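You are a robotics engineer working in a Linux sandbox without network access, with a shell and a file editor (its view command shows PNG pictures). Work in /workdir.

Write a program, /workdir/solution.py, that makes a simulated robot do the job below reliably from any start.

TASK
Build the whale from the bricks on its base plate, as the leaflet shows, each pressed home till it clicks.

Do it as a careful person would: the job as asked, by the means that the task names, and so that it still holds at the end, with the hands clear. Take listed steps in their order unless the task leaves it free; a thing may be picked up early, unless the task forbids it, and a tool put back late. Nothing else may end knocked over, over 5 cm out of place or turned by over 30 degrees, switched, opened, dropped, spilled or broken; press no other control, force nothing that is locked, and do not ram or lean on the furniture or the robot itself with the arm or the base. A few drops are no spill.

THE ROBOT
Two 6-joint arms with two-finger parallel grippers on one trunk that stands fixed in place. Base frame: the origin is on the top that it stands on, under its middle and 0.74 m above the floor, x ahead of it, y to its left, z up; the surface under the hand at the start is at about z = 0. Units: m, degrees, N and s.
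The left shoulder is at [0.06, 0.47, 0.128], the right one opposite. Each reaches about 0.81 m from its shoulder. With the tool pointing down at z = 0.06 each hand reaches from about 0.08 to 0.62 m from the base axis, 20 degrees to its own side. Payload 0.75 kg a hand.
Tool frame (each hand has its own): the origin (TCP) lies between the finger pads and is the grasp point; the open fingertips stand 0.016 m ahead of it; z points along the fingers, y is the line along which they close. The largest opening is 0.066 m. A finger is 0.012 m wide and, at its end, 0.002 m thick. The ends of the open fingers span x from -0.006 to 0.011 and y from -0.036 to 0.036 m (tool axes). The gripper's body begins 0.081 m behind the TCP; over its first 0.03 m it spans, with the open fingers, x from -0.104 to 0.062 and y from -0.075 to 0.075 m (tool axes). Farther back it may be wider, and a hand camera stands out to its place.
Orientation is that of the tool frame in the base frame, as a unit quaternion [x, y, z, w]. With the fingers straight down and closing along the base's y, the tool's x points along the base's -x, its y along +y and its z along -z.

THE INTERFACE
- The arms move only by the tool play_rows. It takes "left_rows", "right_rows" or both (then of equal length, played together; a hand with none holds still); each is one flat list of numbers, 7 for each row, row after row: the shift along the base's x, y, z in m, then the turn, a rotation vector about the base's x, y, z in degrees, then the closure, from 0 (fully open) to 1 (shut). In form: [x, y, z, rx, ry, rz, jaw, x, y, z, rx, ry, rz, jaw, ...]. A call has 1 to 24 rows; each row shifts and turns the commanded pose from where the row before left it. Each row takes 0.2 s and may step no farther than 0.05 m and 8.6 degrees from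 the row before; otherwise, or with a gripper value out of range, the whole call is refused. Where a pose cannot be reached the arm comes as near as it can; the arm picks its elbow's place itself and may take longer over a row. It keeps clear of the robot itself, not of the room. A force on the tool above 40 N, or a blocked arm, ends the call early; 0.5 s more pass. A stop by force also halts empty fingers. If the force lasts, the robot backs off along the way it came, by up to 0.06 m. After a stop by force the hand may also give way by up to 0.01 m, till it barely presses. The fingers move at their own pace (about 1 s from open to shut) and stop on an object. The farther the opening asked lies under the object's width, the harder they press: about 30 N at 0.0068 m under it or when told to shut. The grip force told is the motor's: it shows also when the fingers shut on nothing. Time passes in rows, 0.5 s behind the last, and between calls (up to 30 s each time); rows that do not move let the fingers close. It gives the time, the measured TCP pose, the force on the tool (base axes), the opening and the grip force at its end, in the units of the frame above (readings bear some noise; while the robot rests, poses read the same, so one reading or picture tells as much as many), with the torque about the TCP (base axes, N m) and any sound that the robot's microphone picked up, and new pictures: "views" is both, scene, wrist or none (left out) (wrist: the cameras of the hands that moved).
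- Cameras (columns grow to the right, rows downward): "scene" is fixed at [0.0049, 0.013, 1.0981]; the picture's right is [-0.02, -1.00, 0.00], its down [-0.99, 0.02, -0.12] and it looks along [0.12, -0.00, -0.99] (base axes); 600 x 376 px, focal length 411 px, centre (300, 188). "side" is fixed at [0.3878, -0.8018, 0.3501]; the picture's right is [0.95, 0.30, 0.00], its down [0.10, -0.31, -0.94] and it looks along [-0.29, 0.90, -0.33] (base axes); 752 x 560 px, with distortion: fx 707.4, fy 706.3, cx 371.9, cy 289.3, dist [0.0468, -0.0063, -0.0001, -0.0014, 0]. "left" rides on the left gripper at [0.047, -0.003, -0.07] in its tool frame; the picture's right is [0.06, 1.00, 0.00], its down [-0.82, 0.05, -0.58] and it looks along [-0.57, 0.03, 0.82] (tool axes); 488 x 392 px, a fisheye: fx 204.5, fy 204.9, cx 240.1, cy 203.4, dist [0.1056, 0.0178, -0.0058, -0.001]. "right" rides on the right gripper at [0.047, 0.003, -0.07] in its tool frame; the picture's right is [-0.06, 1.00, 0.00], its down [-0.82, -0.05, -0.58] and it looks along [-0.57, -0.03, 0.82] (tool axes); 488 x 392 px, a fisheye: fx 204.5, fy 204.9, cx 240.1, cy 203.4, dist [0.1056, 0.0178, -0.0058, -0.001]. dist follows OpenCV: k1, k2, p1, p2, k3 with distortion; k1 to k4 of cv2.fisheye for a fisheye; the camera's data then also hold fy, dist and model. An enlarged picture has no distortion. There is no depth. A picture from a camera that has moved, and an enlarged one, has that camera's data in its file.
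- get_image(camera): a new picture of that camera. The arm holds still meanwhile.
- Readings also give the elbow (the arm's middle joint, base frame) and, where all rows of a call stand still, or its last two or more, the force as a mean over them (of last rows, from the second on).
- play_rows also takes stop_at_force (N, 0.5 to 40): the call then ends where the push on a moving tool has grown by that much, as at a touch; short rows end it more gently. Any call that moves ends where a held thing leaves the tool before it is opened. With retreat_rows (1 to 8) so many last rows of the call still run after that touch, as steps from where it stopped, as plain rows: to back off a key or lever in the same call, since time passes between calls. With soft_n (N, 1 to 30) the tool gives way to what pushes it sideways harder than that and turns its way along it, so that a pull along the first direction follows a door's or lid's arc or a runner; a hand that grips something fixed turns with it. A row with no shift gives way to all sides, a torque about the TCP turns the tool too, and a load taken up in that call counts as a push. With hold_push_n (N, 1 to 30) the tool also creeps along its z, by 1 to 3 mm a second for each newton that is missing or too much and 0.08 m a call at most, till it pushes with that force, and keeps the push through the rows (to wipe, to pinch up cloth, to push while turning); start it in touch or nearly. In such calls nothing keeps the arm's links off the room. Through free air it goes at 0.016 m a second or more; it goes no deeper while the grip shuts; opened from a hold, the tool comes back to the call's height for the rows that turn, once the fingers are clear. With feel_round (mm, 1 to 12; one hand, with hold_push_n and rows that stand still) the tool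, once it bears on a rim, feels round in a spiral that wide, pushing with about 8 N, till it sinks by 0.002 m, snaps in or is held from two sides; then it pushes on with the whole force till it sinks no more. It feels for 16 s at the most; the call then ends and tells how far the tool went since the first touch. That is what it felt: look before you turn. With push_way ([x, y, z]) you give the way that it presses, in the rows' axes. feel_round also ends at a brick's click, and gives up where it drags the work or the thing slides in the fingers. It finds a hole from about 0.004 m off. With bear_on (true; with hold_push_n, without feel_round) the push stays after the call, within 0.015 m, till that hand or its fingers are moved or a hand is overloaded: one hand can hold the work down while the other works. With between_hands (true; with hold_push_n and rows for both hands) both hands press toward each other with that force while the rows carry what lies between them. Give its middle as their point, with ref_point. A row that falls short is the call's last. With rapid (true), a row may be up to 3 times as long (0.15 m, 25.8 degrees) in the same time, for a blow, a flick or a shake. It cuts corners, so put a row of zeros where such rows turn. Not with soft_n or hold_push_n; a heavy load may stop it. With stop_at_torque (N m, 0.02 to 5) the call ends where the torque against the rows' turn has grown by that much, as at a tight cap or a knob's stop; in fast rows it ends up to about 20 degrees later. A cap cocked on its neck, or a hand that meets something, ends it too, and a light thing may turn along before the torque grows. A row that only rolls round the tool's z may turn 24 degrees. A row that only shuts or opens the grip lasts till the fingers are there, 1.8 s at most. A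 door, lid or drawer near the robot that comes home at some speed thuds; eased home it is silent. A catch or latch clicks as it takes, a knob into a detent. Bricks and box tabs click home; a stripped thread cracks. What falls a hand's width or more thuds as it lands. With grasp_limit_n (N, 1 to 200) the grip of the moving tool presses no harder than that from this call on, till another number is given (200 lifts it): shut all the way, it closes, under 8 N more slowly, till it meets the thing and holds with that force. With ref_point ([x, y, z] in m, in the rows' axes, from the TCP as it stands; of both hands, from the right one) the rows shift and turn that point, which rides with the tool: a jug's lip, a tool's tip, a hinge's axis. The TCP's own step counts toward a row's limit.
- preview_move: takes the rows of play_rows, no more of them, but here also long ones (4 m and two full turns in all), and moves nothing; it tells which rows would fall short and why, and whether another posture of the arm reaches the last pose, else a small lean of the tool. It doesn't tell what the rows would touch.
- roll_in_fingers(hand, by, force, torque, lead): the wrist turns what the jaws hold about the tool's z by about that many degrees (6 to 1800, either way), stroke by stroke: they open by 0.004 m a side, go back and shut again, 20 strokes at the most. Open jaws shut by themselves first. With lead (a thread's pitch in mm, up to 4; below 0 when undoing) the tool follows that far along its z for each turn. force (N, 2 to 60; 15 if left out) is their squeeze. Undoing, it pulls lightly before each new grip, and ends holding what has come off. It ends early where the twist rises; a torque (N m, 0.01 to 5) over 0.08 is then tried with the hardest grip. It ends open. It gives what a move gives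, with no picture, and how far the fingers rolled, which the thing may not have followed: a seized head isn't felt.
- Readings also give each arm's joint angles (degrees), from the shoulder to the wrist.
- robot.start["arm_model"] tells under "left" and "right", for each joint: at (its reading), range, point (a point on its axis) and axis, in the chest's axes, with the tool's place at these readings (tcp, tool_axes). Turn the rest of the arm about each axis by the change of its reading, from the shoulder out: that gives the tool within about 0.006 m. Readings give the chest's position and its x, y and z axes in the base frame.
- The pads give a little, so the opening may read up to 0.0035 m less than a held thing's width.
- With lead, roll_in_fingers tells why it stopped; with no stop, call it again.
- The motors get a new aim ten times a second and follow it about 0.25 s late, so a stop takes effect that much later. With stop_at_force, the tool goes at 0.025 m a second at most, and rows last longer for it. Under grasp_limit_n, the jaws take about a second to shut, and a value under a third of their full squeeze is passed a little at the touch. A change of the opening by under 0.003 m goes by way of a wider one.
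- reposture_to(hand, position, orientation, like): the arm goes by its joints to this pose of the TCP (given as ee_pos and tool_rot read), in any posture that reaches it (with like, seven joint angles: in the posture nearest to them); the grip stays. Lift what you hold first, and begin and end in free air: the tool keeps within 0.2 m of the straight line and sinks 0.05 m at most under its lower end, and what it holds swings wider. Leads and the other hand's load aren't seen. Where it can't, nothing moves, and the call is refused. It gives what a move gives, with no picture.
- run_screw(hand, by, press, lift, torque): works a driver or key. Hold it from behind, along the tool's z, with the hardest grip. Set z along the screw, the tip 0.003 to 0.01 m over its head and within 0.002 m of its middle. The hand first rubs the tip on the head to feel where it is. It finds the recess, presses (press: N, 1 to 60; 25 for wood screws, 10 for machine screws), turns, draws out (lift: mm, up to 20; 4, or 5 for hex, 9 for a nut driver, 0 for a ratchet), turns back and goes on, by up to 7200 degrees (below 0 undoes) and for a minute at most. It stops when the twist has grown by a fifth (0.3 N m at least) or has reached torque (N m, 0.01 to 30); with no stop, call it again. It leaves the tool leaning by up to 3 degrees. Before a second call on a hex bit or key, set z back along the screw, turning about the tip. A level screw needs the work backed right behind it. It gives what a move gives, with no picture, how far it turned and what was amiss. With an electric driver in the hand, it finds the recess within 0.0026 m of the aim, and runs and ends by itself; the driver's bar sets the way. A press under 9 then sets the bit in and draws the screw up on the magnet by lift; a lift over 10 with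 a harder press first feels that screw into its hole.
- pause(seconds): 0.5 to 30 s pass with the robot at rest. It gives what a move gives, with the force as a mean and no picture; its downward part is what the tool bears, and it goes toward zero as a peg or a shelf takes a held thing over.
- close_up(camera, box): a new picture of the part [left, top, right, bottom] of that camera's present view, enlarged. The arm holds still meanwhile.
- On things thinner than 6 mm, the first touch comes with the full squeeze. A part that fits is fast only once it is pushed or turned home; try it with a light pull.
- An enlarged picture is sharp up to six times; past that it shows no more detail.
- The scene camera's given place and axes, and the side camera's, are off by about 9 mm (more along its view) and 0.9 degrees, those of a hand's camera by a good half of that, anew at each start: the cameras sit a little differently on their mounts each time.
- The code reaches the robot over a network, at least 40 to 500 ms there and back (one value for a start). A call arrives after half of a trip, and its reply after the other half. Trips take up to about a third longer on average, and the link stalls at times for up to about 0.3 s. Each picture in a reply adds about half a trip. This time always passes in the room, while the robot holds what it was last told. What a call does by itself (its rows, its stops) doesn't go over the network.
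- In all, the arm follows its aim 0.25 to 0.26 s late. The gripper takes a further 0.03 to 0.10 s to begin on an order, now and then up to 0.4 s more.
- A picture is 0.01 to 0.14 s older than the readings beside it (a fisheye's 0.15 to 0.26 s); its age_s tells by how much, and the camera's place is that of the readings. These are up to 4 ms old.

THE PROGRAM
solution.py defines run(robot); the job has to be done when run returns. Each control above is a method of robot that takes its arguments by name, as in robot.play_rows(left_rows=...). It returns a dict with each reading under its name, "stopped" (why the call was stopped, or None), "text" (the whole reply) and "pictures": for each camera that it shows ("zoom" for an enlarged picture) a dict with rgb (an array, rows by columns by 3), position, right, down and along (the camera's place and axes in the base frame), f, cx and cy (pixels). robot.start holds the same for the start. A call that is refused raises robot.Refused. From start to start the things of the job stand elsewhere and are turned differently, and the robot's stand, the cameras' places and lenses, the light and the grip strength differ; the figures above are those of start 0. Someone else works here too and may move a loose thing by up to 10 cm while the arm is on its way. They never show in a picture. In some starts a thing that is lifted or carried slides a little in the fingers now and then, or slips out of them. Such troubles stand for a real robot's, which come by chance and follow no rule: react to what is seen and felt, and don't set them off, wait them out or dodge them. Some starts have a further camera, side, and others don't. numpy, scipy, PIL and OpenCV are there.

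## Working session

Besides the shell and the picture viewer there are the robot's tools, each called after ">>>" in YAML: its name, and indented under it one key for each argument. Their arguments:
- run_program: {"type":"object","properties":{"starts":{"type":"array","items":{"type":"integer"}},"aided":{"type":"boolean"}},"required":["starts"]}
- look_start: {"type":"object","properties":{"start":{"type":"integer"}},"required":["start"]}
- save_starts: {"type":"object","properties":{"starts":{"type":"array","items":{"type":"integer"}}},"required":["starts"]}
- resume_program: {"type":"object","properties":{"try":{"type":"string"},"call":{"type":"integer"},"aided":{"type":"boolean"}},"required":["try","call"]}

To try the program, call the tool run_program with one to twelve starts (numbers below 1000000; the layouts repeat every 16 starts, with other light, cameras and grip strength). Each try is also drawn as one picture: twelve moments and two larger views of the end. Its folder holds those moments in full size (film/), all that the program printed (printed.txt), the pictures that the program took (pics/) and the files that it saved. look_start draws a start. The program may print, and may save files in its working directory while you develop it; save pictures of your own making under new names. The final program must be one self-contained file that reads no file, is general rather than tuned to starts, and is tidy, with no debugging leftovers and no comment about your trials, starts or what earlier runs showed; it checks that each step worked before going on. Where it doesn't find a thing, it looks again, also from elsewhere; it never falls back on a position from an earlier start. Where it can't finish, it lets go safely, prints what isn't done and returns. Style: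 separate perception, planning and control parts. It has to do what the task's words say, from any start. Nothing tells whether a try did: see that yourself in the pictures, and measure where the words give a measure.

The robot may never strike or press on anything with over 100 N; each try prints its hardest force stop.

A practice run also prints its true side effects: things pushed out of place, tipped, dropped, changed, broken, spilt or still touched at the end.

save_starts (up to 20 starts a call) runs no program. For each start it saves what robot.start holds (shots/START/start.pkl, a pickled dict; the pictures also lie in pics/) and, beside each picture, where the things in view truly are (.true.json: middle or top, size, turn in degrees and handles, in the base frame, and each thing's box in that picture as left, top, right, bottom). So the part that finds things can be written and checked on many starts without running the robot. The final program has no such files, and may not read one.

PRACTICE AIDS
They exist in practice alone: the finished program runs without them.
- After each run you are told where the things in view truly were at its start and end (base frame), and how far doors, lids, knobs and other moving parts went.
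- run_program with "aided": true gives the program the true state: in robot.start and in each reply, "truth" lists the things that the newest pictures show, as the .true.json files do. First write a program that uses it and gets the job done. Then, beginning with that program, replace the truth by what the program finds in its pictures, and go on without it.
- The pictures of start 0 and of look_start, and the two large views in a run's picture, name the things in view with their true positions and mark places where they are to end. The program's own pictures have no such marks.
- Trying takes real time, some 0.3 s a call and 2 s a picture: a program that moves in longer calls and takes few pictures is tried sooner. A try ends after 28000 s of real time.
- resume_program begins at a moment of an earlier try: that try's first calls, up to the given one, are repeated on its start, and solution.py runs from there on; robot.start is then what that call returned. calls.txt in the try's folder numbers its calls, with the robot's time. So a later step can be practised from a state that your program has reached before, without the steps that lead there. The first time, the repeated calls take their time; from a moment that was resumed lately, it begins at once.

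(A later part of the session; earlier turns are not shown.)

View /workdir/v/l.png

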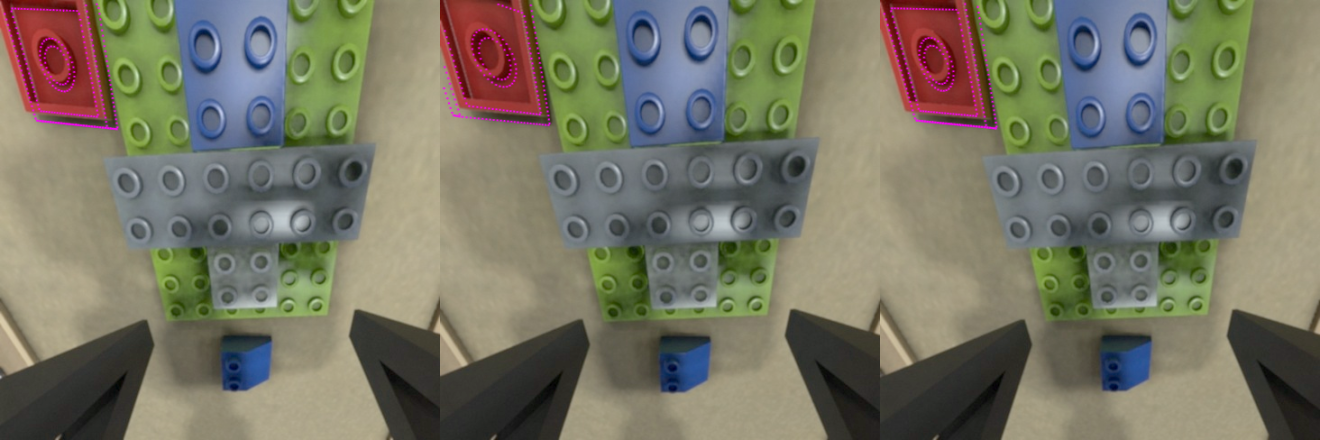

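```bash
cd /workdir && cmp solution.py sol_034.py && echo same && ls && wc -l src/*.py && cat build.sh && cat ovd.py
```

```text
same
__pycache__
base0.py
build.sh
dev.py
e1.py
e10.py
e11.py
e2.py
e3.py
e4.py
e5.py
e6.py
e7.py
e8.py
e9.py
ed.py
exp1.py
exp1b.py
kin0.py
lg.sh
lint.py
ov.py
ov0.py
ovd.py
ovp.py
ovx.py
pics
plot.py
rp.py
runs
shots
sol_030.py
sol_032.py
sol_034.py
solution.py
src
src_025
src_029
src_030
src_032
src_034
start0
t1.py
t10.py
t11.py
t12.py
t13.py
t14.py
t15.py
t16.py
t17.py
t18.py
t19.py
t2.py
t20.py
t21.py
t22.py
t23.py
t24.py
t25.py
t26.py
t27.py
t28.py
t29.py
t3.py
t30.py
t31.py
t32.py
t33.py
t34.py
t35.py
t36.py
t36_0.pkl
t36_1.pkl
t37.py
t38.py
t39.py
t4.py
t40.py
t41.py
t42.py
t43.py
t44.py
t45.py
t46.py
t47.py
t48.py
t49.py
t5.py
t50.py
t51.py
t52.py
t53.py
t54.py
t55.py
t56.py
t57.py
t58.py
t59.py
t6.py
t60.py
t61.py
t62.py
t63.py
t7.py
t8.py
t9.py
v
vs.py
   359 src/a_geometry.py
   181 src/b_fit.py
   160 src/c_hand.py
   463 src/d_scan.py
   167 src/e_table.py
   529 src/f_plan.py
   269 src/g_arm.py
   224 src/h_look.py
   270 src/i_handle.py
   211 src/j_build.py
    26 src/z_debug.py
  2859 total
#!/bin/bash
cd /workdir
if [ "$1" = final ]; then cat src/[a-y]_*.py | grep -v '#DBG$' > solution.py
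else cat src/[a-z]_*.py $1 > solution.py; fi
python3 -m py_compile solution.py && wc -l solution.py
import random
STATE["until"]=800; STATE["most"]=60; STATE["drops"]=0
class Dropper:
    def __init__(self, robot): self.robot=robot; self.armed=False
    def __getattr__(self, n): return getattr(self.robot, n)
    def play_rows(self, **kw):
        if self.armed:
            (key, flat), = kw.items(); rows=np.reshape(flat,(-1,7))
            if len(rows) >= 7 and rows[:,6].min()==1:
                n=len(rows); k=RNG.randint(1,n-3); rows=rows[:k+2].copy(); rows[k:,6]=0.3
                self.armed=False; STATE["drops"]-=1
                reply=dict(self.robot.play_rows(**{key: rows.ravel().tolist()})); reply["stopped"]="seeded drop"
                log("DROP row", k, "of", n, np.round(reply[key[:-4]+"ee_pos"],3)); return reply
        return self.robot.play_rows(**kw)
_travel=Builder.travel
def _t(self, arm, goal):
    if self.at_work not in (None, arm): self.park(self.at_work)
    self.robot.armed = arm.load is not None and STATE["drops"]>0
    try: _travel(self, arm, goal)
    finally: self.robot.armed=False
Builder.travel=_t
_add=Builder.add
def _a(self, step):
    if STATE.get("step") is not step: STATE["step"]=step; STATE["drops"]=STATE["per"]
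    _add(self, step)
Builder.add=_a
def _seat(self, arm, step):
    seat = self.planner.seating(arm.reach, step, inverse(arm.held))[1]
    goal=self.table.base @ seat @ inverse(arm.held); goal[2,3]=0.05
    if STATE["drops"]>0: self.travel(arm, goal)
    STATE["drops"]=0
    self.put_down(arm, step, arm.reach)
def run(robot):
    global RNG
    seed=int(robot.start["left_ee_pos"][0]*1e4)+int(robot.start["right_ee_pos"][1]*1e4)
    RNG=random.Random(seed)
    builder = Builder(Dropper(robot))
    if seed%5<2:
        print("mode A"); STATE["per"]=1; STATE["until"]=900
        builder.build()
    else:
        print("mode B"); STATE["per"]=2; Builder.seat=_seat; Builder.ATTEMPTS=6
        self=builder
        self.persist(self.get_bearings)
        self.persist(self.sweep, 0.85, lambda: sum(part.known for part in self.table.loose) >= len(LEAFLET))
        order=list(LEAFLET); RNG.shuffle(order)
        order.sort(key=lambda s: (s.kind.shape.columns>2)+1.5*RNG.random())
        for step in order:
            LEAFLET.remove(step); LEAFLET.insert(0,step)
            log("==== STEP 0", step.kind.name)
            self.drop_caution(); self.lost = self.ear.clicked = False
            self.last_seen, self.left_at, self.vantages = self.table.base[:3, 3], None, []
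            ok=self.persist(self.add, step); print(step.kind.name, ok, round(STATE["clock"])); save()
            if not ok: self.succeeds(self.recover)
    save(); print("clock", STATE["clock"])
```

```bash
cd /workdir && cat src/d_scan.py
```

```text
# =============================================================================
# Perception: finding the board, the base plate and the loose parts in a picture
# =============================================================================

WORK_AREA = np.array([[-0.1, -0.56], [0.56, 0.66]])
GROUND_LEVEL = 15 * MM
LEAST_PATCH = 300 * MM ** 2
ARM_FEET, FOOT_RADIUS = np.array([(0.06, 0.47), (0.06, -0.47)]), 0.102

# The least score of a fit. The better a thing's place is known beforehand, the less of it has to show.
FAIR_FIT, WEAK_FIT, FAINT_FIT = 0.42, 0.35, 0.3

# Colours as log(red/green), log(blue/green) and log brightness, each relative to the wood and the board.
# Every colour runs from how it looks in shade to how it looks in glare.
COLOURS = {
    "white": [(-0.15, 0.25, 0.15), (-0.13, 0.25, 0.7)],
    "grey": [(-0.2, 0.3, -0.5), (-0.2, 0.3, -0.1), (-0.17, 0.3, 0.1)],
    "red": [(1.3, 0.25, -0.9), (0.65, 0.25, -0.3), (0.1, 0.22, 0.4)],
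    "blue": [(-1.3, 1.2, -1.3), (-0.7, 1.0, -0.6), (-0.4, 0.8, -0.25), (-0.25, 0.48, 0.1)],
    "light blue": [(-0.8, 0.65, -0.3), (-0.5, 0.5, 0.1), (-0.32, 0.4, 0.45)],
}
COLOUR_SPREAD, SHADOW_SPREAD = np.array([0.1, 0.1, 0.25]), 0.65


def colour_distance(tints, colour):
    stops = np.array(COLOURS[colour])
    track = np.concatenate([np.linspace(p, q, 6) for p, q in zip(stops, stops[1:])])
    off = np.asarray(tints)[..., None, :] - track
    off[..., 2] *= np.where(off[..., 2] < 0, COLOUR_SPREAD[2] / SHADOW_SPREAD, 1)
    return np.linalg.norm(off / COLOUR_SPREAD, axis=-1).min(-1)


def paleness(tints, colour):
    """How far even the richest of the tints fall short of a true blue, for a blue part; blue in glare looks grey."""
    return max((1.1 if colour == "blue" else 0.0) - np.percentile(np.abs(tints[:, 1] - tints[:, 0]), 95), 0)


class Ground:
    """A picture laid out on the table's plane, with its cells sorted into bare, green and other."""

    CELL = 1.25 * MM

    def __init__(self, picture, hidden=None, area=WORK_AREA):
        self.picture, self.eye = picture, picture.frame[:3, 3]
        x, y = (np.arange(low, high, self.CELL) for low, high in np.transpose(area))
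        self.points = np.dstack([*np.meshgrid(x, y), np.full((len(y), len(x)), GROUND_LEVEL)])
        seen = apply(inverse(picture.frame), self.points)
        pixels = picture.project(seen)
        self.visible = picture.contains(pixels) & (seen[..., 2] > 0)
        if hidden is not None:
            coarse = self.visible[::3, ::3].copy()
            coarse[coarse] = ~hidden(seen[::3, ::3][coarse])
            self.visible &= np.repeat(np.repeat(coarse, 3, 0), 3, 1)[:len(y), :len(x)]
        tone = np.log(cv2.GaussianBlur(sample(picture.rgb, pixels).astype(np.float32), (0, 0), 1.0) + 6)
        tints = np.dstack([tone[..., 0] - tone[..., 1], tone[..., 2] - tone[..., 1], tone.mean(2)])
        tan = self.visible & (np.abs(tints[..., 0] - 0.22) < 0.25) & (np.abs(tints[..., 1] + 0.42) < 0.28)
        self.tints = tints - (np.median(tints[tan], 0) if tan.any() else (0.13, -0.3, 4.7))
        red, blue, light = np.moveaxis(self.tints, 2, 0)
        self.green = self.visible & (red < -0.17) & (blue < -0.1)
        cool = blue - 0.5 * red
        shadows = self.visible & ~self.green & (light < -0.25) & (cool < 0.3)
        if shadows.sum() > 300:
            cool = cool + np.clip(np.median(cool[shadows] / -light[shadows]), 0, 0.3) * np.clip(light, -0.8, 0)
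        self.close = close = self.eye[2] < 0.6
        on_foot = np.linalg.norm(self.points[..., None, :2] - ARM_FEET, axis=3).min(2) < FOOT_RADIUS
        neutral = (cool > (0.18 if close else 0.15)) & ~on_foot
        self.other = self.visible & ((neutral & (light > (-1.7 if close else -0.7)))
                                     | (blue - red > 0.95) | ((red > 0.2) & (blue > 0.08)))
        self.glare = (light > 0.15) & (cool > -0.5)
        self.bare = self.visible & ~self.other & ~neutral & (light > (-1.7 if close else -1.2))

    def around(self, patch, margin=40):
        """The piece of the ground round a patch, and the patch in it."""
        x, y, width, height = cv2.boundingRect(patch.astype(np.uint8))
        window = np.s_[max(y - margin, 0):y + height + margin, max(x - margin, 0):x + width + margin]
        piece = copy.copy(self)
        for name in ("points", "visible", "tints", "green", "other", "glare", "bare"):
            setattr(piece, name, getattr(self, name)[window])
        return piece, patch[window]

    def cells(self, points):
        """Where points (base frame) appear on the plane, as columns and rows."""
        rays = points - self.eye
        flat = self.eye[:2] + rays[..., :2] * (GROUND_LEVEL - self.eye[2]) / rays[..., 2:]
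        return (flat - self.points[0, 0, :2]) / self.CELL

    def at(self, mask, points):
        """The mask's value where each point appears; False outside the piece of ground."""
        columns, rows = np.round(self.cells(points)).astype(int).T
        inside = (columns >= 0) & (columns < mask.shape[1]) & (rows >= 0) & (rows < mask.shape[0])
        return inside & mask[rows * inside, columns * inside]

    def shows_bare(self, point):
        """Whether the picture shows that nothing lies at that point."""
        column, row = np.round(self.cells(point)).astype(int)
        window = self.bare[max(row - 6, 0):max(row + 7, 0), max(column - 6, 0):max(column + 7, 0)]
        return window.sum() > 0.9 * 13 ** 2

    def shows_all(self, patch):
        return self.visible[grown(patch, 3)].mean() > 0.97

    def silhouette(self, body, place):
        corners = apply(place, body.corners())
        hull = cv2.convexHull(np.round(self.cells(np.r_[corners, corners + (0, 0, STUD_H / 2)])).astype(np.int32))
        return cv2.fillConvexPoly(np.zeros(self.visible.shape, np.uint8), hull, 1) > 0

    def patches(self, mask):
        """The connected pieces of a mask, without specks and threads."""
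        mask = (mask & self.visible).astype(np.uint8)
        mask = cv2.morphologyEx(mask, cv2.MORPH_CLOSE, np.ones((3, 3), np.uint8))
        mask = cv2.morphologyEx(mask, cv2.MORPH_OPEN, np.ones((7, 7), np.uint8))
        count, labels, stats, _ = cv2.connectedComponentsWithStats(mask)
        return [labels == k for k in range(1, count) if stats[k, cv2.CC_STAT_AREA] * self.CELL ** 2 > LEAST_PATCH]

    def coloured(self, patch, colour):
        """The cells of the patch that have that colour."""
        cells = patch.copy()
        cells[patch] = colour_distance(self.tints[patch], colour) < 3
        return cells

    def middle(self, patch, height):
        """The point at that height which is seen in the middle of the patch."""
        ray = self.points[patch].mean(0) - self.eye
        return self.eye + ray * (height - self.eye[2]) / ray[2]


def fit_standing(picture, body, place, level, reach, yaws, hidden=None, cell=0.8 * MM):
    """Best fit of a body that stands upright near `place` (base frame). The fit's pose is in the camera's frame."""
    start = inverse(picture.frame) @ place
    firm, loose = (information_of((10 * MM, 10 * MM, height), (tilt, tilt, 10 * DEG), start[:3, :3])
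                   for height, tilt in ((0.5 * MM, 0.1 * DEG), (3 * MM, 1.0 * DEG)))
    rough = max((fit_edges(picture, body, found, firm, hidden, widths=(1.0, 0.5))
                 for _, found in search_edges(picture, body, start, level, reach, yaws, hidden=hidden, cell=cell)),
                key=lambda fit: fit.score)
    return fit_edges(picture, body, rough.pose, loose, hidden, widths=(0.5, 0.3, 0.15))


def fit_near(picture, kind, guesses, hidden, steady=False):
    """Fit a part that should be at the first of the poses (camera frame); if it isn't, search round each in turn.

    Of a part that is not likely to have moved (`steady`), a fit has to match the better the farther off it lies.
    """
    def merit(fit):
        off = difference(fit.pose, guesses[0])
        surprise = np.linalg.norm(off[:3]) / (80 * MM) + np.linalg.norm(off[3:]) / (170 * DEG)
        return fit.score - steady * min(surprise, 0.15)

    spread, tight = information_of(8 * MM, 5 * DEG), information_of(0.5 * MM, 0.8 * DEG)
    fits = [fit_edges(picture, kind.body, guesses[0], spread, hidden)]
    if steady:
        fits.append(fit_edges(picture, kind.body, guesses[0], tight, hidden, widths=(0.6, 0.3, 0.15)))
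    for guess in guesses:
        if max(fit.score for fit in fits) < (0.6 if guess is guesses[0] else 0.52):
            found = search_edges(picture, kind.body, guess, kind.shape.height, 12 * MM, np.arange(-9, 10, 3) * DEG,
                                 (-4 * MM, 0, 4 * MM), hidden)
            fits += [fit_edges(picture, kind.body, place, spread, hidden) for _, place in found]
    return max(fits, key=merit)


def overhead_picture(robot, zoom=4):
    """The scene camera's picture, with the work area put together from enlarged tiles."""
    data = dict(robot.get_image(camera="scene")["pictures"]["scene"])
    whole = Picture(data)
    mosaic = cv2.resize(whole.rgb, None, fx=zoom, fy=zoom, interpolation=cv2.INTER_CUBIC)
    area = np.array([(x, y, 0) for x in np.arange(-0.06, 0.53, 0.02) for y in np.arange(-0.52, 0.6, 0.02)])
    pixels = whole.project(apply(inverse(whole.frame), area))
    size = whole.size // zoom
    for corner in np.unique(pixels[whole.contains(pixels)] // size, axis=0).astype(int) * size:
        box = np.r_[corner, np.minimum(corner + size, whole.size)]
        tile = robot.close_up(camera="scene", box=box.tolist())["pictures"]["zoom"]["rgb"]
        piece = mosaic[box[1] * zoom:box[3] * zoom, box[0] * zoom:box[2] * zoom]
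        tile = cv2.resize(tile, piece.shape[1::-1])
        piece[:] = np.clip(tile * (piece.mean((0, 1)) / np.maximum(tile.mean((0, 1)), 1)), 0, 255)
    data.update({key: data[key] * zoom for key in ("f", "fy", "cx", "cy") if key in data}, rgb=mosaic)
    return Picture(data)


def find_board(picture):
    """The board's pose, with its y pointing away from the robot, and the score of the match."""
    place = flat_pose(*WORK_AREA.mean(0), 0, -np.pi / 2)
    for cell, reach, turn, step in ((4 * MM, 0.2, 30, 1.0), (1.2 * MM, 0.012, 1.2, 0.2)):
        score, found = search_edges(picture, Board(), inverse(picture.frame) @ place, Board.RIM_TOP, reach,
                                    np.arange(-turn, turn + step / 2, step) * DEG, cell=cell, keep=1)[0]
        place = picture.frame @ found
    return place, score


def floor_at(board, point):
    inside = (np.abs(apply(inverse(board), point)[:2]) < Board.HALF).all()
    return Board.FLOOR if inside else 0.0


def behind(board, point):
    """Whether the point lies beyond the board, where the leaflet stands."""
    along, across, _ = apply(inverse(board), point)
    return across > Board.HALF[1] + 10 * MM and abs(along) < 0.28


def fit_rim(picture, board, hidden):
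    """The board's pose, shifted onto the pieces of its rim that a hand camera shows."""
    place = inverse(picture.frame) @ board
    points, tangents, _ = visible_edges(picture, Board(), place, hidden, 2 * MM)
    near = np.linalg.norm(apply(place, points), axis=1) < 0.22
    offsets, shift = np.arange(-16, 16.1, 0.5) * MM, np.zeros(3)
    for axis in (0, 1):
        across = near & (np.abs(tangents[:, axis]) < 0.5)
        if across.sum() < 60:
            continue
        seen = apply(place, points[across] + offsets[:, None, None] * np.eye(3)[axis])
        pixels = picture.project(seen)
        normals = unit(picture.project(seen + 1e-4 * place[:3, 1 - axis]) - pixels) @ [[0, 1], [-1, 0]]
        gx, gy = (sample(g.mean(2), pixels) for g in picture.gradients(2.0))
        nx, ny = normals[..., 0], normals[..., 1]
        strength = np.abs(gx * nx + gy * ny) - np.abs(gx * ny - gy * nx)
        scores = (np.sqrt(np.clip(strength, 0, 0.1) / 0.1) * picture.contains(pixels)).mean(1)
        if scores.max() > 0.45:
            shift[axis] = offsets[scores.argmax()]
    return board @ pose(shift)


def green_match(ground, body, place):
    """How well the green in the picture agrees with what would show of the base plate at that place (0 to 1)."""
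    base, *parts = (ground.silhouette(single(shape), place @ seat) for shape, seat in body.members)
    expected = base & ~np.any(parts, 0) & ground.visible & (ground.green | ~ground.glare)
    return (expected & ground.green).sum() / max((expected | ground.green).sum(), 1)


def fit_to_green(ground, body, place, hidden):
    """Fit the grid of green studs near `place`, then choose the stud at which outline and colour agree best."""
    picture, back = ground.picture, inverse(ground.picture.frame)
    ground = ground.around(np.linalg.norm((ground.points - place[:3, 3])[..., :2], axis=2) < 0.17, 0)[0]
    green = grown(ground.green, 4)

    def not_green(points):
        return ~ground.at(green, apply(picture.frame, points))

    def match(at):
        return green_match(ground, body, picture.frame @ at)

    def apart(one, other):
        return np.linalg.norm(difference(one, other)[:3]) > PITCH / 2

    start = back @ place
    spread = information_of(5 * MM, np.array([1, 1, 2] if ground.close else [0.3, 0.3, 2]) * DEG, start[:3, :3])
    grids = search_edges(picture, BASE_PLATE.body, start, PLATE_H + STUD_H / 2, 9 * MM, np.arange(-6, 7, 1.5) * DEG,
                         (-3 * MM, 0, 3 * MM), not_green, MM, keep=3)
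    steps = [pose((i * PITCH, j * PITCH, 0)) for i in range(-4, 5) for j in range(-3, 4)]
    best = max(steps, key=lambda step: match(grids[0][1] @ step))
    short_steps = [step for step in steps if np.abs(step[:3, 3]).max() < 1.5 * PITCH]
    starts = [start] + [max((grid @ best @ step for step in short_steps), key=match) for _, grid in grids]
    fits = [fit_edges(picture, body, at, spread, hidden, widths=(1.5, 0.7, 0.3), spacing=1.8) for at in starts]
    grid = max(fits, key=lambda fit: fit.score).pose
    if ground.close and max(fit.score for fit in fits) < 0.55:
        tilted = [grid @ pose(rotation=rot(4 * DEG * axis)) for axis in circle(6)[0]]
        fits += [fit_edges(picture, body, at, spread, hidden, widths=(1.5, 0.7, 0.3), spacing=1.8) for at in tilted]
        grid = max(fits, key=lambda fit: fit.score).pose
    starts = sorted((grid @ step for step in steps), key=match)[-2:]
    fits += [fit_edges(picture, body, at, spread, hidden, widths=(0.7, 0.3), spacing=1.8) for at in starts]
    merits = np.array([fit.score + 0.1 * fit.kind_scores[0] + 2 * match(fit.pose) - 0.03 * apart(fit.pose, start)
                       for fit in fits])
    best = fits[merits.argmax()]
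    best.rivalled = any(apart(fit.pose, best.pose) and merit > merits.max() - 0.08 for fit, merit in zip(fits, merits))
    best.score -= max(0.7 - match(best.pose), 0)
    return best


def find_assembly(ground, body, last, hidden=None):
    """Look for the base plate where it was last, and then wherever the picture is green."""
    best = Fit(np.eye(4)) if last is None else fit_to_green(ground, body, last, hidden)
    heading = 0.0 if last is None else yaw_of(last)
    green = cv2.morphologyEx(ground.green.astype(np.uint8), cv2.MORPH_CLOSE, np.ones((41, 41), np.uint8))
    for patch in sorted(ground.patches(green > 0), key=np.sum)[:-3:-1]:
        if best.score < FAIR_FIT and patch.sum() * ground.CELL ** 2 > np.prod(BASE_PLATE.shape.half):
            middle, sides, angle = cv2.minAreaRect(ground.points[patch][:, :2].astype(np.float32))
            yaw = (angle + 90 * (sides[0] < sides[1])) * DEG
            for turn in (0, np.pi / 2):
                place = flat_pose(*middle, Board.FLOOR, heading + wrap(yaw + turn - heading, np.pi))
                best = max(best, fit_to_green(ground, body, place, hidden), key=lambda fit: fit.score)
    return best


def grown(mask, cells):
    return cv2.dilate(mask.astype(np.uint8), np.ones((2 * cells + 1,) * 2, np.uint8)) > 0


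class Sighting:
    """A loose part as it was seen: for each kind that it may be, a score and a pose."""

    SURE, CLEAR = 1.1, 1.45

    def __init__(self, middle, tint, guesses):
        self.tint, self.guesses = tint, guesses
        self.kind = max(guesses, key=lambda kind: guesses[kind][0], default=None)
        self.score, self.pose = guesses[self.kind] if guesses else (0.0, pose(middle))
        self.known = self.score > self.SURE
        self.whole, self.inspected = True, False

    def distance(self, point):
        return np.linalg.norm(self.pose[:2, 3] - point[:2])

    def doubt(self, kind):
        """How unlikely it is that this is a part of the given kind."""
        if self.inspected:
            return 0.0 if self.known and self.kind is kind else np.inf
        if self.known and self.whole:
            return self.score - self.guesses.get(kind, (0.0,))[0]
        return 0.15 + 0.1 * colour_distance(self.tint, kind.colour)


def try_kind(ground, patch, kind, place, reach, board, hidden):
    """Fit one kind of part to a patch. The score sums how well edges, silhouette, studs, colour and height agree."""
    shape = kind.shape
    yaws = np.arange(0, shape.symmetry - 1e-3, min(12 * DEG, 3.5 * MM / shape.half[0]))
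    cell = (0.9 if ground.close else 1.2) * MM
    fit = fit_standing(ground.picture, kind.body, place, shape.height, reach, yaws, hidden, cell)
    place = ground.picture.frame @ fit.pose
    outline = ground.silhouette(kind.body, place) & ground.visible
    both = outline & patch
    if not both.any():
        return 0.0, place
    overlap = 0.7 * both.sum() / patch.sum() + 0.3 - 1.5 * (outline & ~grown(patch, 1)).sum() / outline.sum()
    studs = 0.08 * len(shape.studs) * (fit.kind_scores[1] - 0.35)
    tints = ground.tints[both]
    richness = tints[:, 1] - tints[:, 0] if "blue" in kind.colour else np.ones(len(tints))
    off_colour = colour_distance(np.median(tints[richness >= np.percentile(richness, 60)], 0), kind.colour)
    off_height = (place[2, 3] - floor_at(board, place[:3, 3])) / (2 * MM + 0.02 * np.linalg.norm(fit.pose[:3, 3]))
    doubts = 0.03 * min(off_colour, 4) ** 2 + paleness(tints, kind.colour) + 0.08 * min(abs(off_height), 3) ** 2
    return fit.score + overlap + studs - doubts, place


def identify(ground, patch, board, hidden):
    """Try the kinds that are as large as the patch; if none fits well, smaller ones, for parts may touch."""
    floor = floor_at(board, ground.middle(patch, GROUND_LEVEL))
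    coloured = {colour: ground.coloured(patch, colour) for colour in COLOURS}
    rounds = ((0.62, 1.45, True), (1.15, 6, False)) if ground.shows_all(patch) else ((0.4, 6, False),)
    guesses = {}

    def place_in(cells, shape):
        return pose(np.r_[ground.middle(cells, floor + 0.6 * shape.height)[:2], floor])

    for least, most, alone in rounds:
        for kind in LOOSE_KINDS:
            size = max(ground.silhouette(kind.body, place_in(patch, kind.shape)).sum(), 1)
            if least <= patch.sum() / size < most and coloured[kind.colour].sum() > 0.4 * min(least, 1) * size:
                cells, reach = (patch, 8 * MM) if alone else (coloured[kind.colour], 35 * MM)
                guess = try_kind(ground, patch, kind, place_in(cells, kind.shape), reach, board, hidden)
                guesses[kind] = max(guess, guesses.get(kind, guess), key=lambda item: item[0])
        if any(score > Sighting.CLEAR for score, _ in guesses.values()):
            break
    sighting = Sighting(ground.middle(patch, GROUND_LEVEL), np.median(ground.tints[patch], 0), guesses)
    if sighting.known:
        patch = patch & grown(ground.silhouette(sighting.kind.body, sighting.pose), 13)
    sighting.whole = ground.shows_all(patch)
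    return sighting


def find_parts(ground, board, hidden=None, wanted=lambda point, whole: True):
    """Sightings of the loose parts in the picture; a patch that fits no kind counts only if it lies by itself."""
    sightings = []
    patches = [ground.around(patch) for patch in ground.patches(ground.other)]
    while patches:
        piece, patch = patches.pop()
        middle = piece.middle(patch, GROUND_LEVEL)
        border = grown(patch, 6) & ~grown(patch, 2) & piece.visible
        apart = piece.bare[border].sum() / max(border.sum(), 1)
        area = patch.sum() * piece.CELL ** 2
        if area > 0.009 or behind(board, middle) or apart < 0.55 or not wanted(middle, piece.shows_all(patch)):
            continue
        sighting = identify(piece, patch, board, hidden)
        if sighting.known:
            taken = grown(piece.silhouette(sighting.kind.body, sighting.pose), 4)
            patches += [(piece, rest) for rest in piece.patches(patch & ~taken)]
        if sighting.known or (apart > 0.9 and area < 0.005 and sighting.whole):
            sightings.append(sighting)
    return sightings


def spots_of(ground, kind, floor):
    """Where the middle of a fallen part may be: in each patch of its colour, or all along a patch that is too large."""
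    footprint, spots = 4 * np.prod(kind.shape.half), []
    for patch in ground.patches(ground.other):
        cells = ground.coloured(patch, kind.colour)
        area, own = patch.sum() * ground.CELL ** 2, cells.sum() * ground.CELL ** 2
        if area < 0.009 and own > 0.3 * min(area, footprint):
            pieces = [cells]
            if own > 1.8 * footprint:
                points = ground.points[cells] - ground.points[cells].mean(0)
                along = ground.points @ np.linalg.eigh(points.T @ points)[1][:, -1]
                pieces += [cells & (along < np.percentile(along[cells], 40)),
                           cells & (along > np.percentile(along[cells], 60))]
            spots += [ground.middle(piece, floor + height) for piece in pieces for height in (8 * MM, 20 * MM)]
    return spots


def attitudes(shape, tilt):
    """The distinct ways in which a part can be tipped by so many degrees, as poses about its middle."""
    axes = circle(4)[0] @ rot((0, 0, np.pi / 4)) if tilt % 180 else np.eye(3)[:1]
    count = int(round(shape.symmetry / (np.pi / 2)))
    return [pose(rotation=rot(tilt * DEG * axis)) @ pose((0, 0, -shape.height / 2)) for axis in axes[:count]]


def colour_doubt(ground, colour, outline, left_out):
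    """What speaks against a part with that outline: bare ground or a wrong colour in it, or its colour all round it."""
    inside = outline & ground.visible
    if not inside.any():
        return 1.0
    tint, ring = np.median(ground.tints[inside], 0), grown(outline, 4) & ~grown(outline, 2) & ground.visible
    beyond = (ground.tints[ring & ground.other & ~left_out] - tint) / (0.25, 0.25, 0.9)
    spill = (np.linalg.norm(beyond, axis=1) < 1).sum() / max(ring.sum(), 1)
    return (0.5 * max(0.7 - ground.other[inside].mean(), 0) + 0.1 * max(colour_distance(tint, colour) - 2, 0)
            + paleness(ground.tints[inside], colour) + np.clip(spill - 0.05, 0, 0.2))


def find_stray(ground, kind, middles, covers, whale, board):
    """The fit of a part that has fallen and lies anyhow, with its middle near one of the given points.

    `whale` is the body and pose of what is built: the part can't lie inside it, nor where it is to be seen.
    """
    picture, shape = ground.picture, kind.shape
    covered, hidden = cover(*covers), cover(*covers, (*whale, 1.0 * MM))
    on_whale = ground.silhouette(whale[0], picture.frame @ whale[1])
    core = 0.5 * (shape.corners + shape.corners.mean(0)) * (1, 1, 0) + (0, 0, shape.height / 2)

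    def doubts(fit):
        """What speaks against a fit: its colours, missing holes or studs, an odd lie, the whale showing through."""
        place = picture.frame @ fit.pose
        whole = len(visible_edges(picture, kind.body, fit.pose, None, 1.2 * MM)[0])
        framed = picture.contains(picture.project(apply(fit.pose, shape.corners))).mean() > 0.7
        inside = whale[0].contains(apply(inverse(whale[1]) @ fit.pose, core)).any()
        if fit.count < max(0.55 * whole, 60) or not framed or inside:
            return 1.0
        sunk = floor_at(board, place[:3, 3]) - apply(place, shape.corners)[:, 2].min()
        under = cover((kind.body, fit.pose, -1.5 * MM))
        shown = fit_edges(picture, *whale, information_of(0.2 * MM, 0.1 * DEG),
                          lambda points: covered(points) | ~under(points), widths=(0.3,))
        return (colour_doubt(ground, kind.colour, ground.silhouette(kind.body, place), on_whale)
                + 0.8 * max(0.33 - (fit.kind_scores[1] or fit.kind_scores[2]), 0)
                + np.clip(0.2 * (0.85 - place[2, 2]), 0, 0.08) + max(sunk - 4 * MM, 0) / (40 * MM)
                + max(shown.score - 0.35, 0) * min(shown.count / 60, 1.5))

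    step, spread, best = min(12 * DEG, 4 * MM / shape.half[0]), information_of(8 * MM, 10 * DEG), Fit(np.eye(4))
    for tilts in ((0, 180), (20,), (40, 90), (140, 160), (65, 115)):
        starts = []
        for tilt, middle in itertools.product(tilts, middles):
            yaws = np.arange(0, (2 * np.pi if tilt % 180 else shape.symmetry) - 1e-3, step)
            for attitude in attitudes(shape, tilt):
                body = Body([(shape, attitude)])
                found = search_edges(picture, body, inverse(picture.frame) @ pose(middle),
                                     0.7 * body.corners()[:, 2].max(), 15 * MM, yaws, cell=1.1 * MM, keep=2)
                starts += [(score, place @ attitude) for score, place in found]
        for _, start in sorted(starts, key=lambda item: -item[0])[:30]:
            fit = fit_edges(picture, kind.body, start, spread, hidden, widths=(1.5, 1.0, 0.6, 0.3))
            if fit.score > best.score:
                fit.score -= doubts(fit)
                best = max(best, fit, key=lambda item: item.score)
        STRAYS.append((tilts, round(float(best.score), 2), best.count))  #DBG
        if best.score > 0.53:
            break
    return best
DOUBTS = []  #DBG
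STRAYS = []  #DBG
```

```bash
cd /workdir && cat t61.py t62.py t63.py t58.py
```

```text
from dev import *
import sys
KINDS={k.name:k for k in LOOSE_KINDS}
O=pickle.load(open('v/c2.pkl','rb'))+pickle.load(open('v/d2.pkl','rb'))
def line(f): return '%.2f-%.2f t%3.0f low%4.0f sp%.2f %.2f k%.2f %.2f %.2f v%.2f n%d o%.1f%s'%(f['sc'],f['d'],f['tilt'],f['low'],f['spill'],f['spill2'],*f['ks'],f['vis'],f['count'],f['off'],' B'*int(f['onbase']))
for o in O:
    sh=KINDS[o['kind']].shape;P=o['shot']['frame']@o['old'];c=apply(P,(0,0,sh.height/2))
    o['true']=[f for f in o['F'] if o['took']>.5 and np.linalg.norm(f['c']-c)<.007 and f['place'][:3,2]@P[:3,2]>.97]
    o['id']='%s:%d'%(o['run'][9:],o['n'])
if __name__=='__main__':
  for o in O:
    if o['F'] and o['true']: print('T',o['id'],o['kind'][:12],line(max(o['true'],key=lambda f:f['sc']-f['d'])))
  for o in O:
    if o['F'] and not o['true']:
        f=max(o['F'],key=lambda f:f['sc']-f['d'])
        if f['sc']-f['d']>.5: print('?',o['id'],o['kind'][:12],line(f))
from t61 import *
OUT=[]
for o in O[int(sys.argv[2])::2]:
    if len(sys.argv)>3 and o['id'] not in sys.argv[3:]: continue
    p=pic_of(o['shot']);kind=KINDS[o['kind']]
    covers=[(body_of(b),T,m) for b,T,m in o['covers']];whale=(body_of(o['whale'][0]),o['whale'][1])
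    f=find_stray(Ground(p,cover(*covers),[o['mid'][:2]-.16,o['mid'][:2]+.16]),kind,o['middles'],covers,whale,o['board'])
    P=p.frame@f.pose;P0=p.frame@o['old'];c=(0,0,kind.shape.height/2);same=np.linalg.norm(apply(P,c)-apply(P0,c))<.007 and P[:3,2]@P0[:3,2]>.97
    print('T' if o['took']>.5 else '?','=' if same else '#',o['id'],o['kind'][:12],'old %.2f new %.2f t%.0f'%(o['oldscore'],f.score,tilt_of(P)/DEG),flush=True)
    OUT.append((o['run'],o['n'],kind.name,f.pose,f.score,0,0))
pickle.dump(OUT,open('v/%s.pkl'%sys.argv[1],'wb'))
from t61 import *
NEW={'%s:%d'%(r[0][9:],r[1]):r for f in 'ab' for r in pickle.load(open('v/%s.pkl'%f,'rb'))}
WRONG='10:90 10:97 13:101 13:107 13:110 13:83 1:83 3:13 92:58 10:32 10:35 10:38 16:102'.split()
def unexplained(picture,body,place,hidden):
    scale=picture.focal[0]/np.linalg.norm(place[:3,3])*MM
    gx,gy=picture.gradients(1.5);mag=np.sqrt((gx**2+gy**2).sum(2))
    px=np.round(picture.project(apply(place,visible_edges(picture,body,place,None,.4*MM)[0]))).astype(np.int32)
    m=np.ones(mag.shape,np.uint8);m[px[:,1],px[:,0]]=0;d=cv2.distanceTransform(m,cv2.DIST_L2,3)
    ins=cv2.fillConvexPoly(np.zeros(mag.shape,np.uint8),cv2.convexHull(px),1)>0
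    far=ins&(d>max(1.2*scale,3))
    return [(mag[far]>k*WEAK_EDGE).mean() for k in (1,2,3)]
R=[]
for o in O:
    r=NEW[o['id']]
    if r[4]<.4: continue
    p=pic_of(o['shot']);kind=KINDS[o['kind']]
    covers=[(body_of(b),T,m) for b,T,m in o['covers']];whale=(body_of(o['whale'][0]),o['whale'][1])
    g=Ground(p,cover(*covers),[o['mid'][:2]-.16,o['mid'][:2]+.16]);out=g.silhouette(kind.body,p.frame@r[3]);ins=out&g.visible
    core=ins&~grown(~out,1)
    ring=grown(out,4)&~grown(out,2)&g.visible
    lo=g.silhouette(Body(whale[0].members[1:]),p.frame@whale[1]) if len(whale[0].members)>1 else ~np.ones_like(out)
    tint=np.median(g.tints[ins],0);sp=(np.linalg.norm((g.tints[ring&g.other&~lo]-tint)/(.25,.25,.9),axis=1)<1).sum()/ring.sum()
    R.append((o['id'] in WRONG,o['id'],o['kind'][:10],r[4],tilt_of(p.frame@r[3])/DEG,1-g.other[core].mean(),sp,g.coloured(ring&g.other&~lo,kind.colour).sum()/ring.sum(),*unexplained(p,kind.body,r[3],None)))
for r in R:
    if r[0] or r[5]>.05 or r[7]>.1 or r[9]>.25: print('WRONG' if r[0] else 'ok   ',*r[1:3],np.array(r[3:]))
A=np.array([r[3:] for r in R if not r[0]]);print(np.percentile(A,[50,90,100],axis=0))
from dev import *
import sys
KINDS={k.name:k for k in LOOSE_KINDS};ims=[];C={}
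want=sys.argv[2:]
for f in sys.argv[1].split(','):
  for run,n,k,T,sc,T0,s0 in pickle.load(open('v/%s.pkl'%f,'rb')):
    if want and '%s:%d'%(run[9:],n) not in want: continue
    if run not in C: C[run]=load_shots(run)
    p=pic_of(C[run][n]);im=draw(p,[(KINDS[k].body,T,None)],2)
    c=np.clip(p.project(T[None,:3,3])[0]*2,220,976-220).astype(int) if sc>0 else (488,488)
    im=cv2.resize(im[c[1]-220:c[1]+220,c[0]-220:c[0]+220],(330,330),interpolation=cv2.INTER_AREA)
    cv2.putText(im,'%s:%d %.2f'%(run[9:],n,sc),(3,14),0,.5,(255,255,0),1);ims.append(im)
sheet(ims,4)
```

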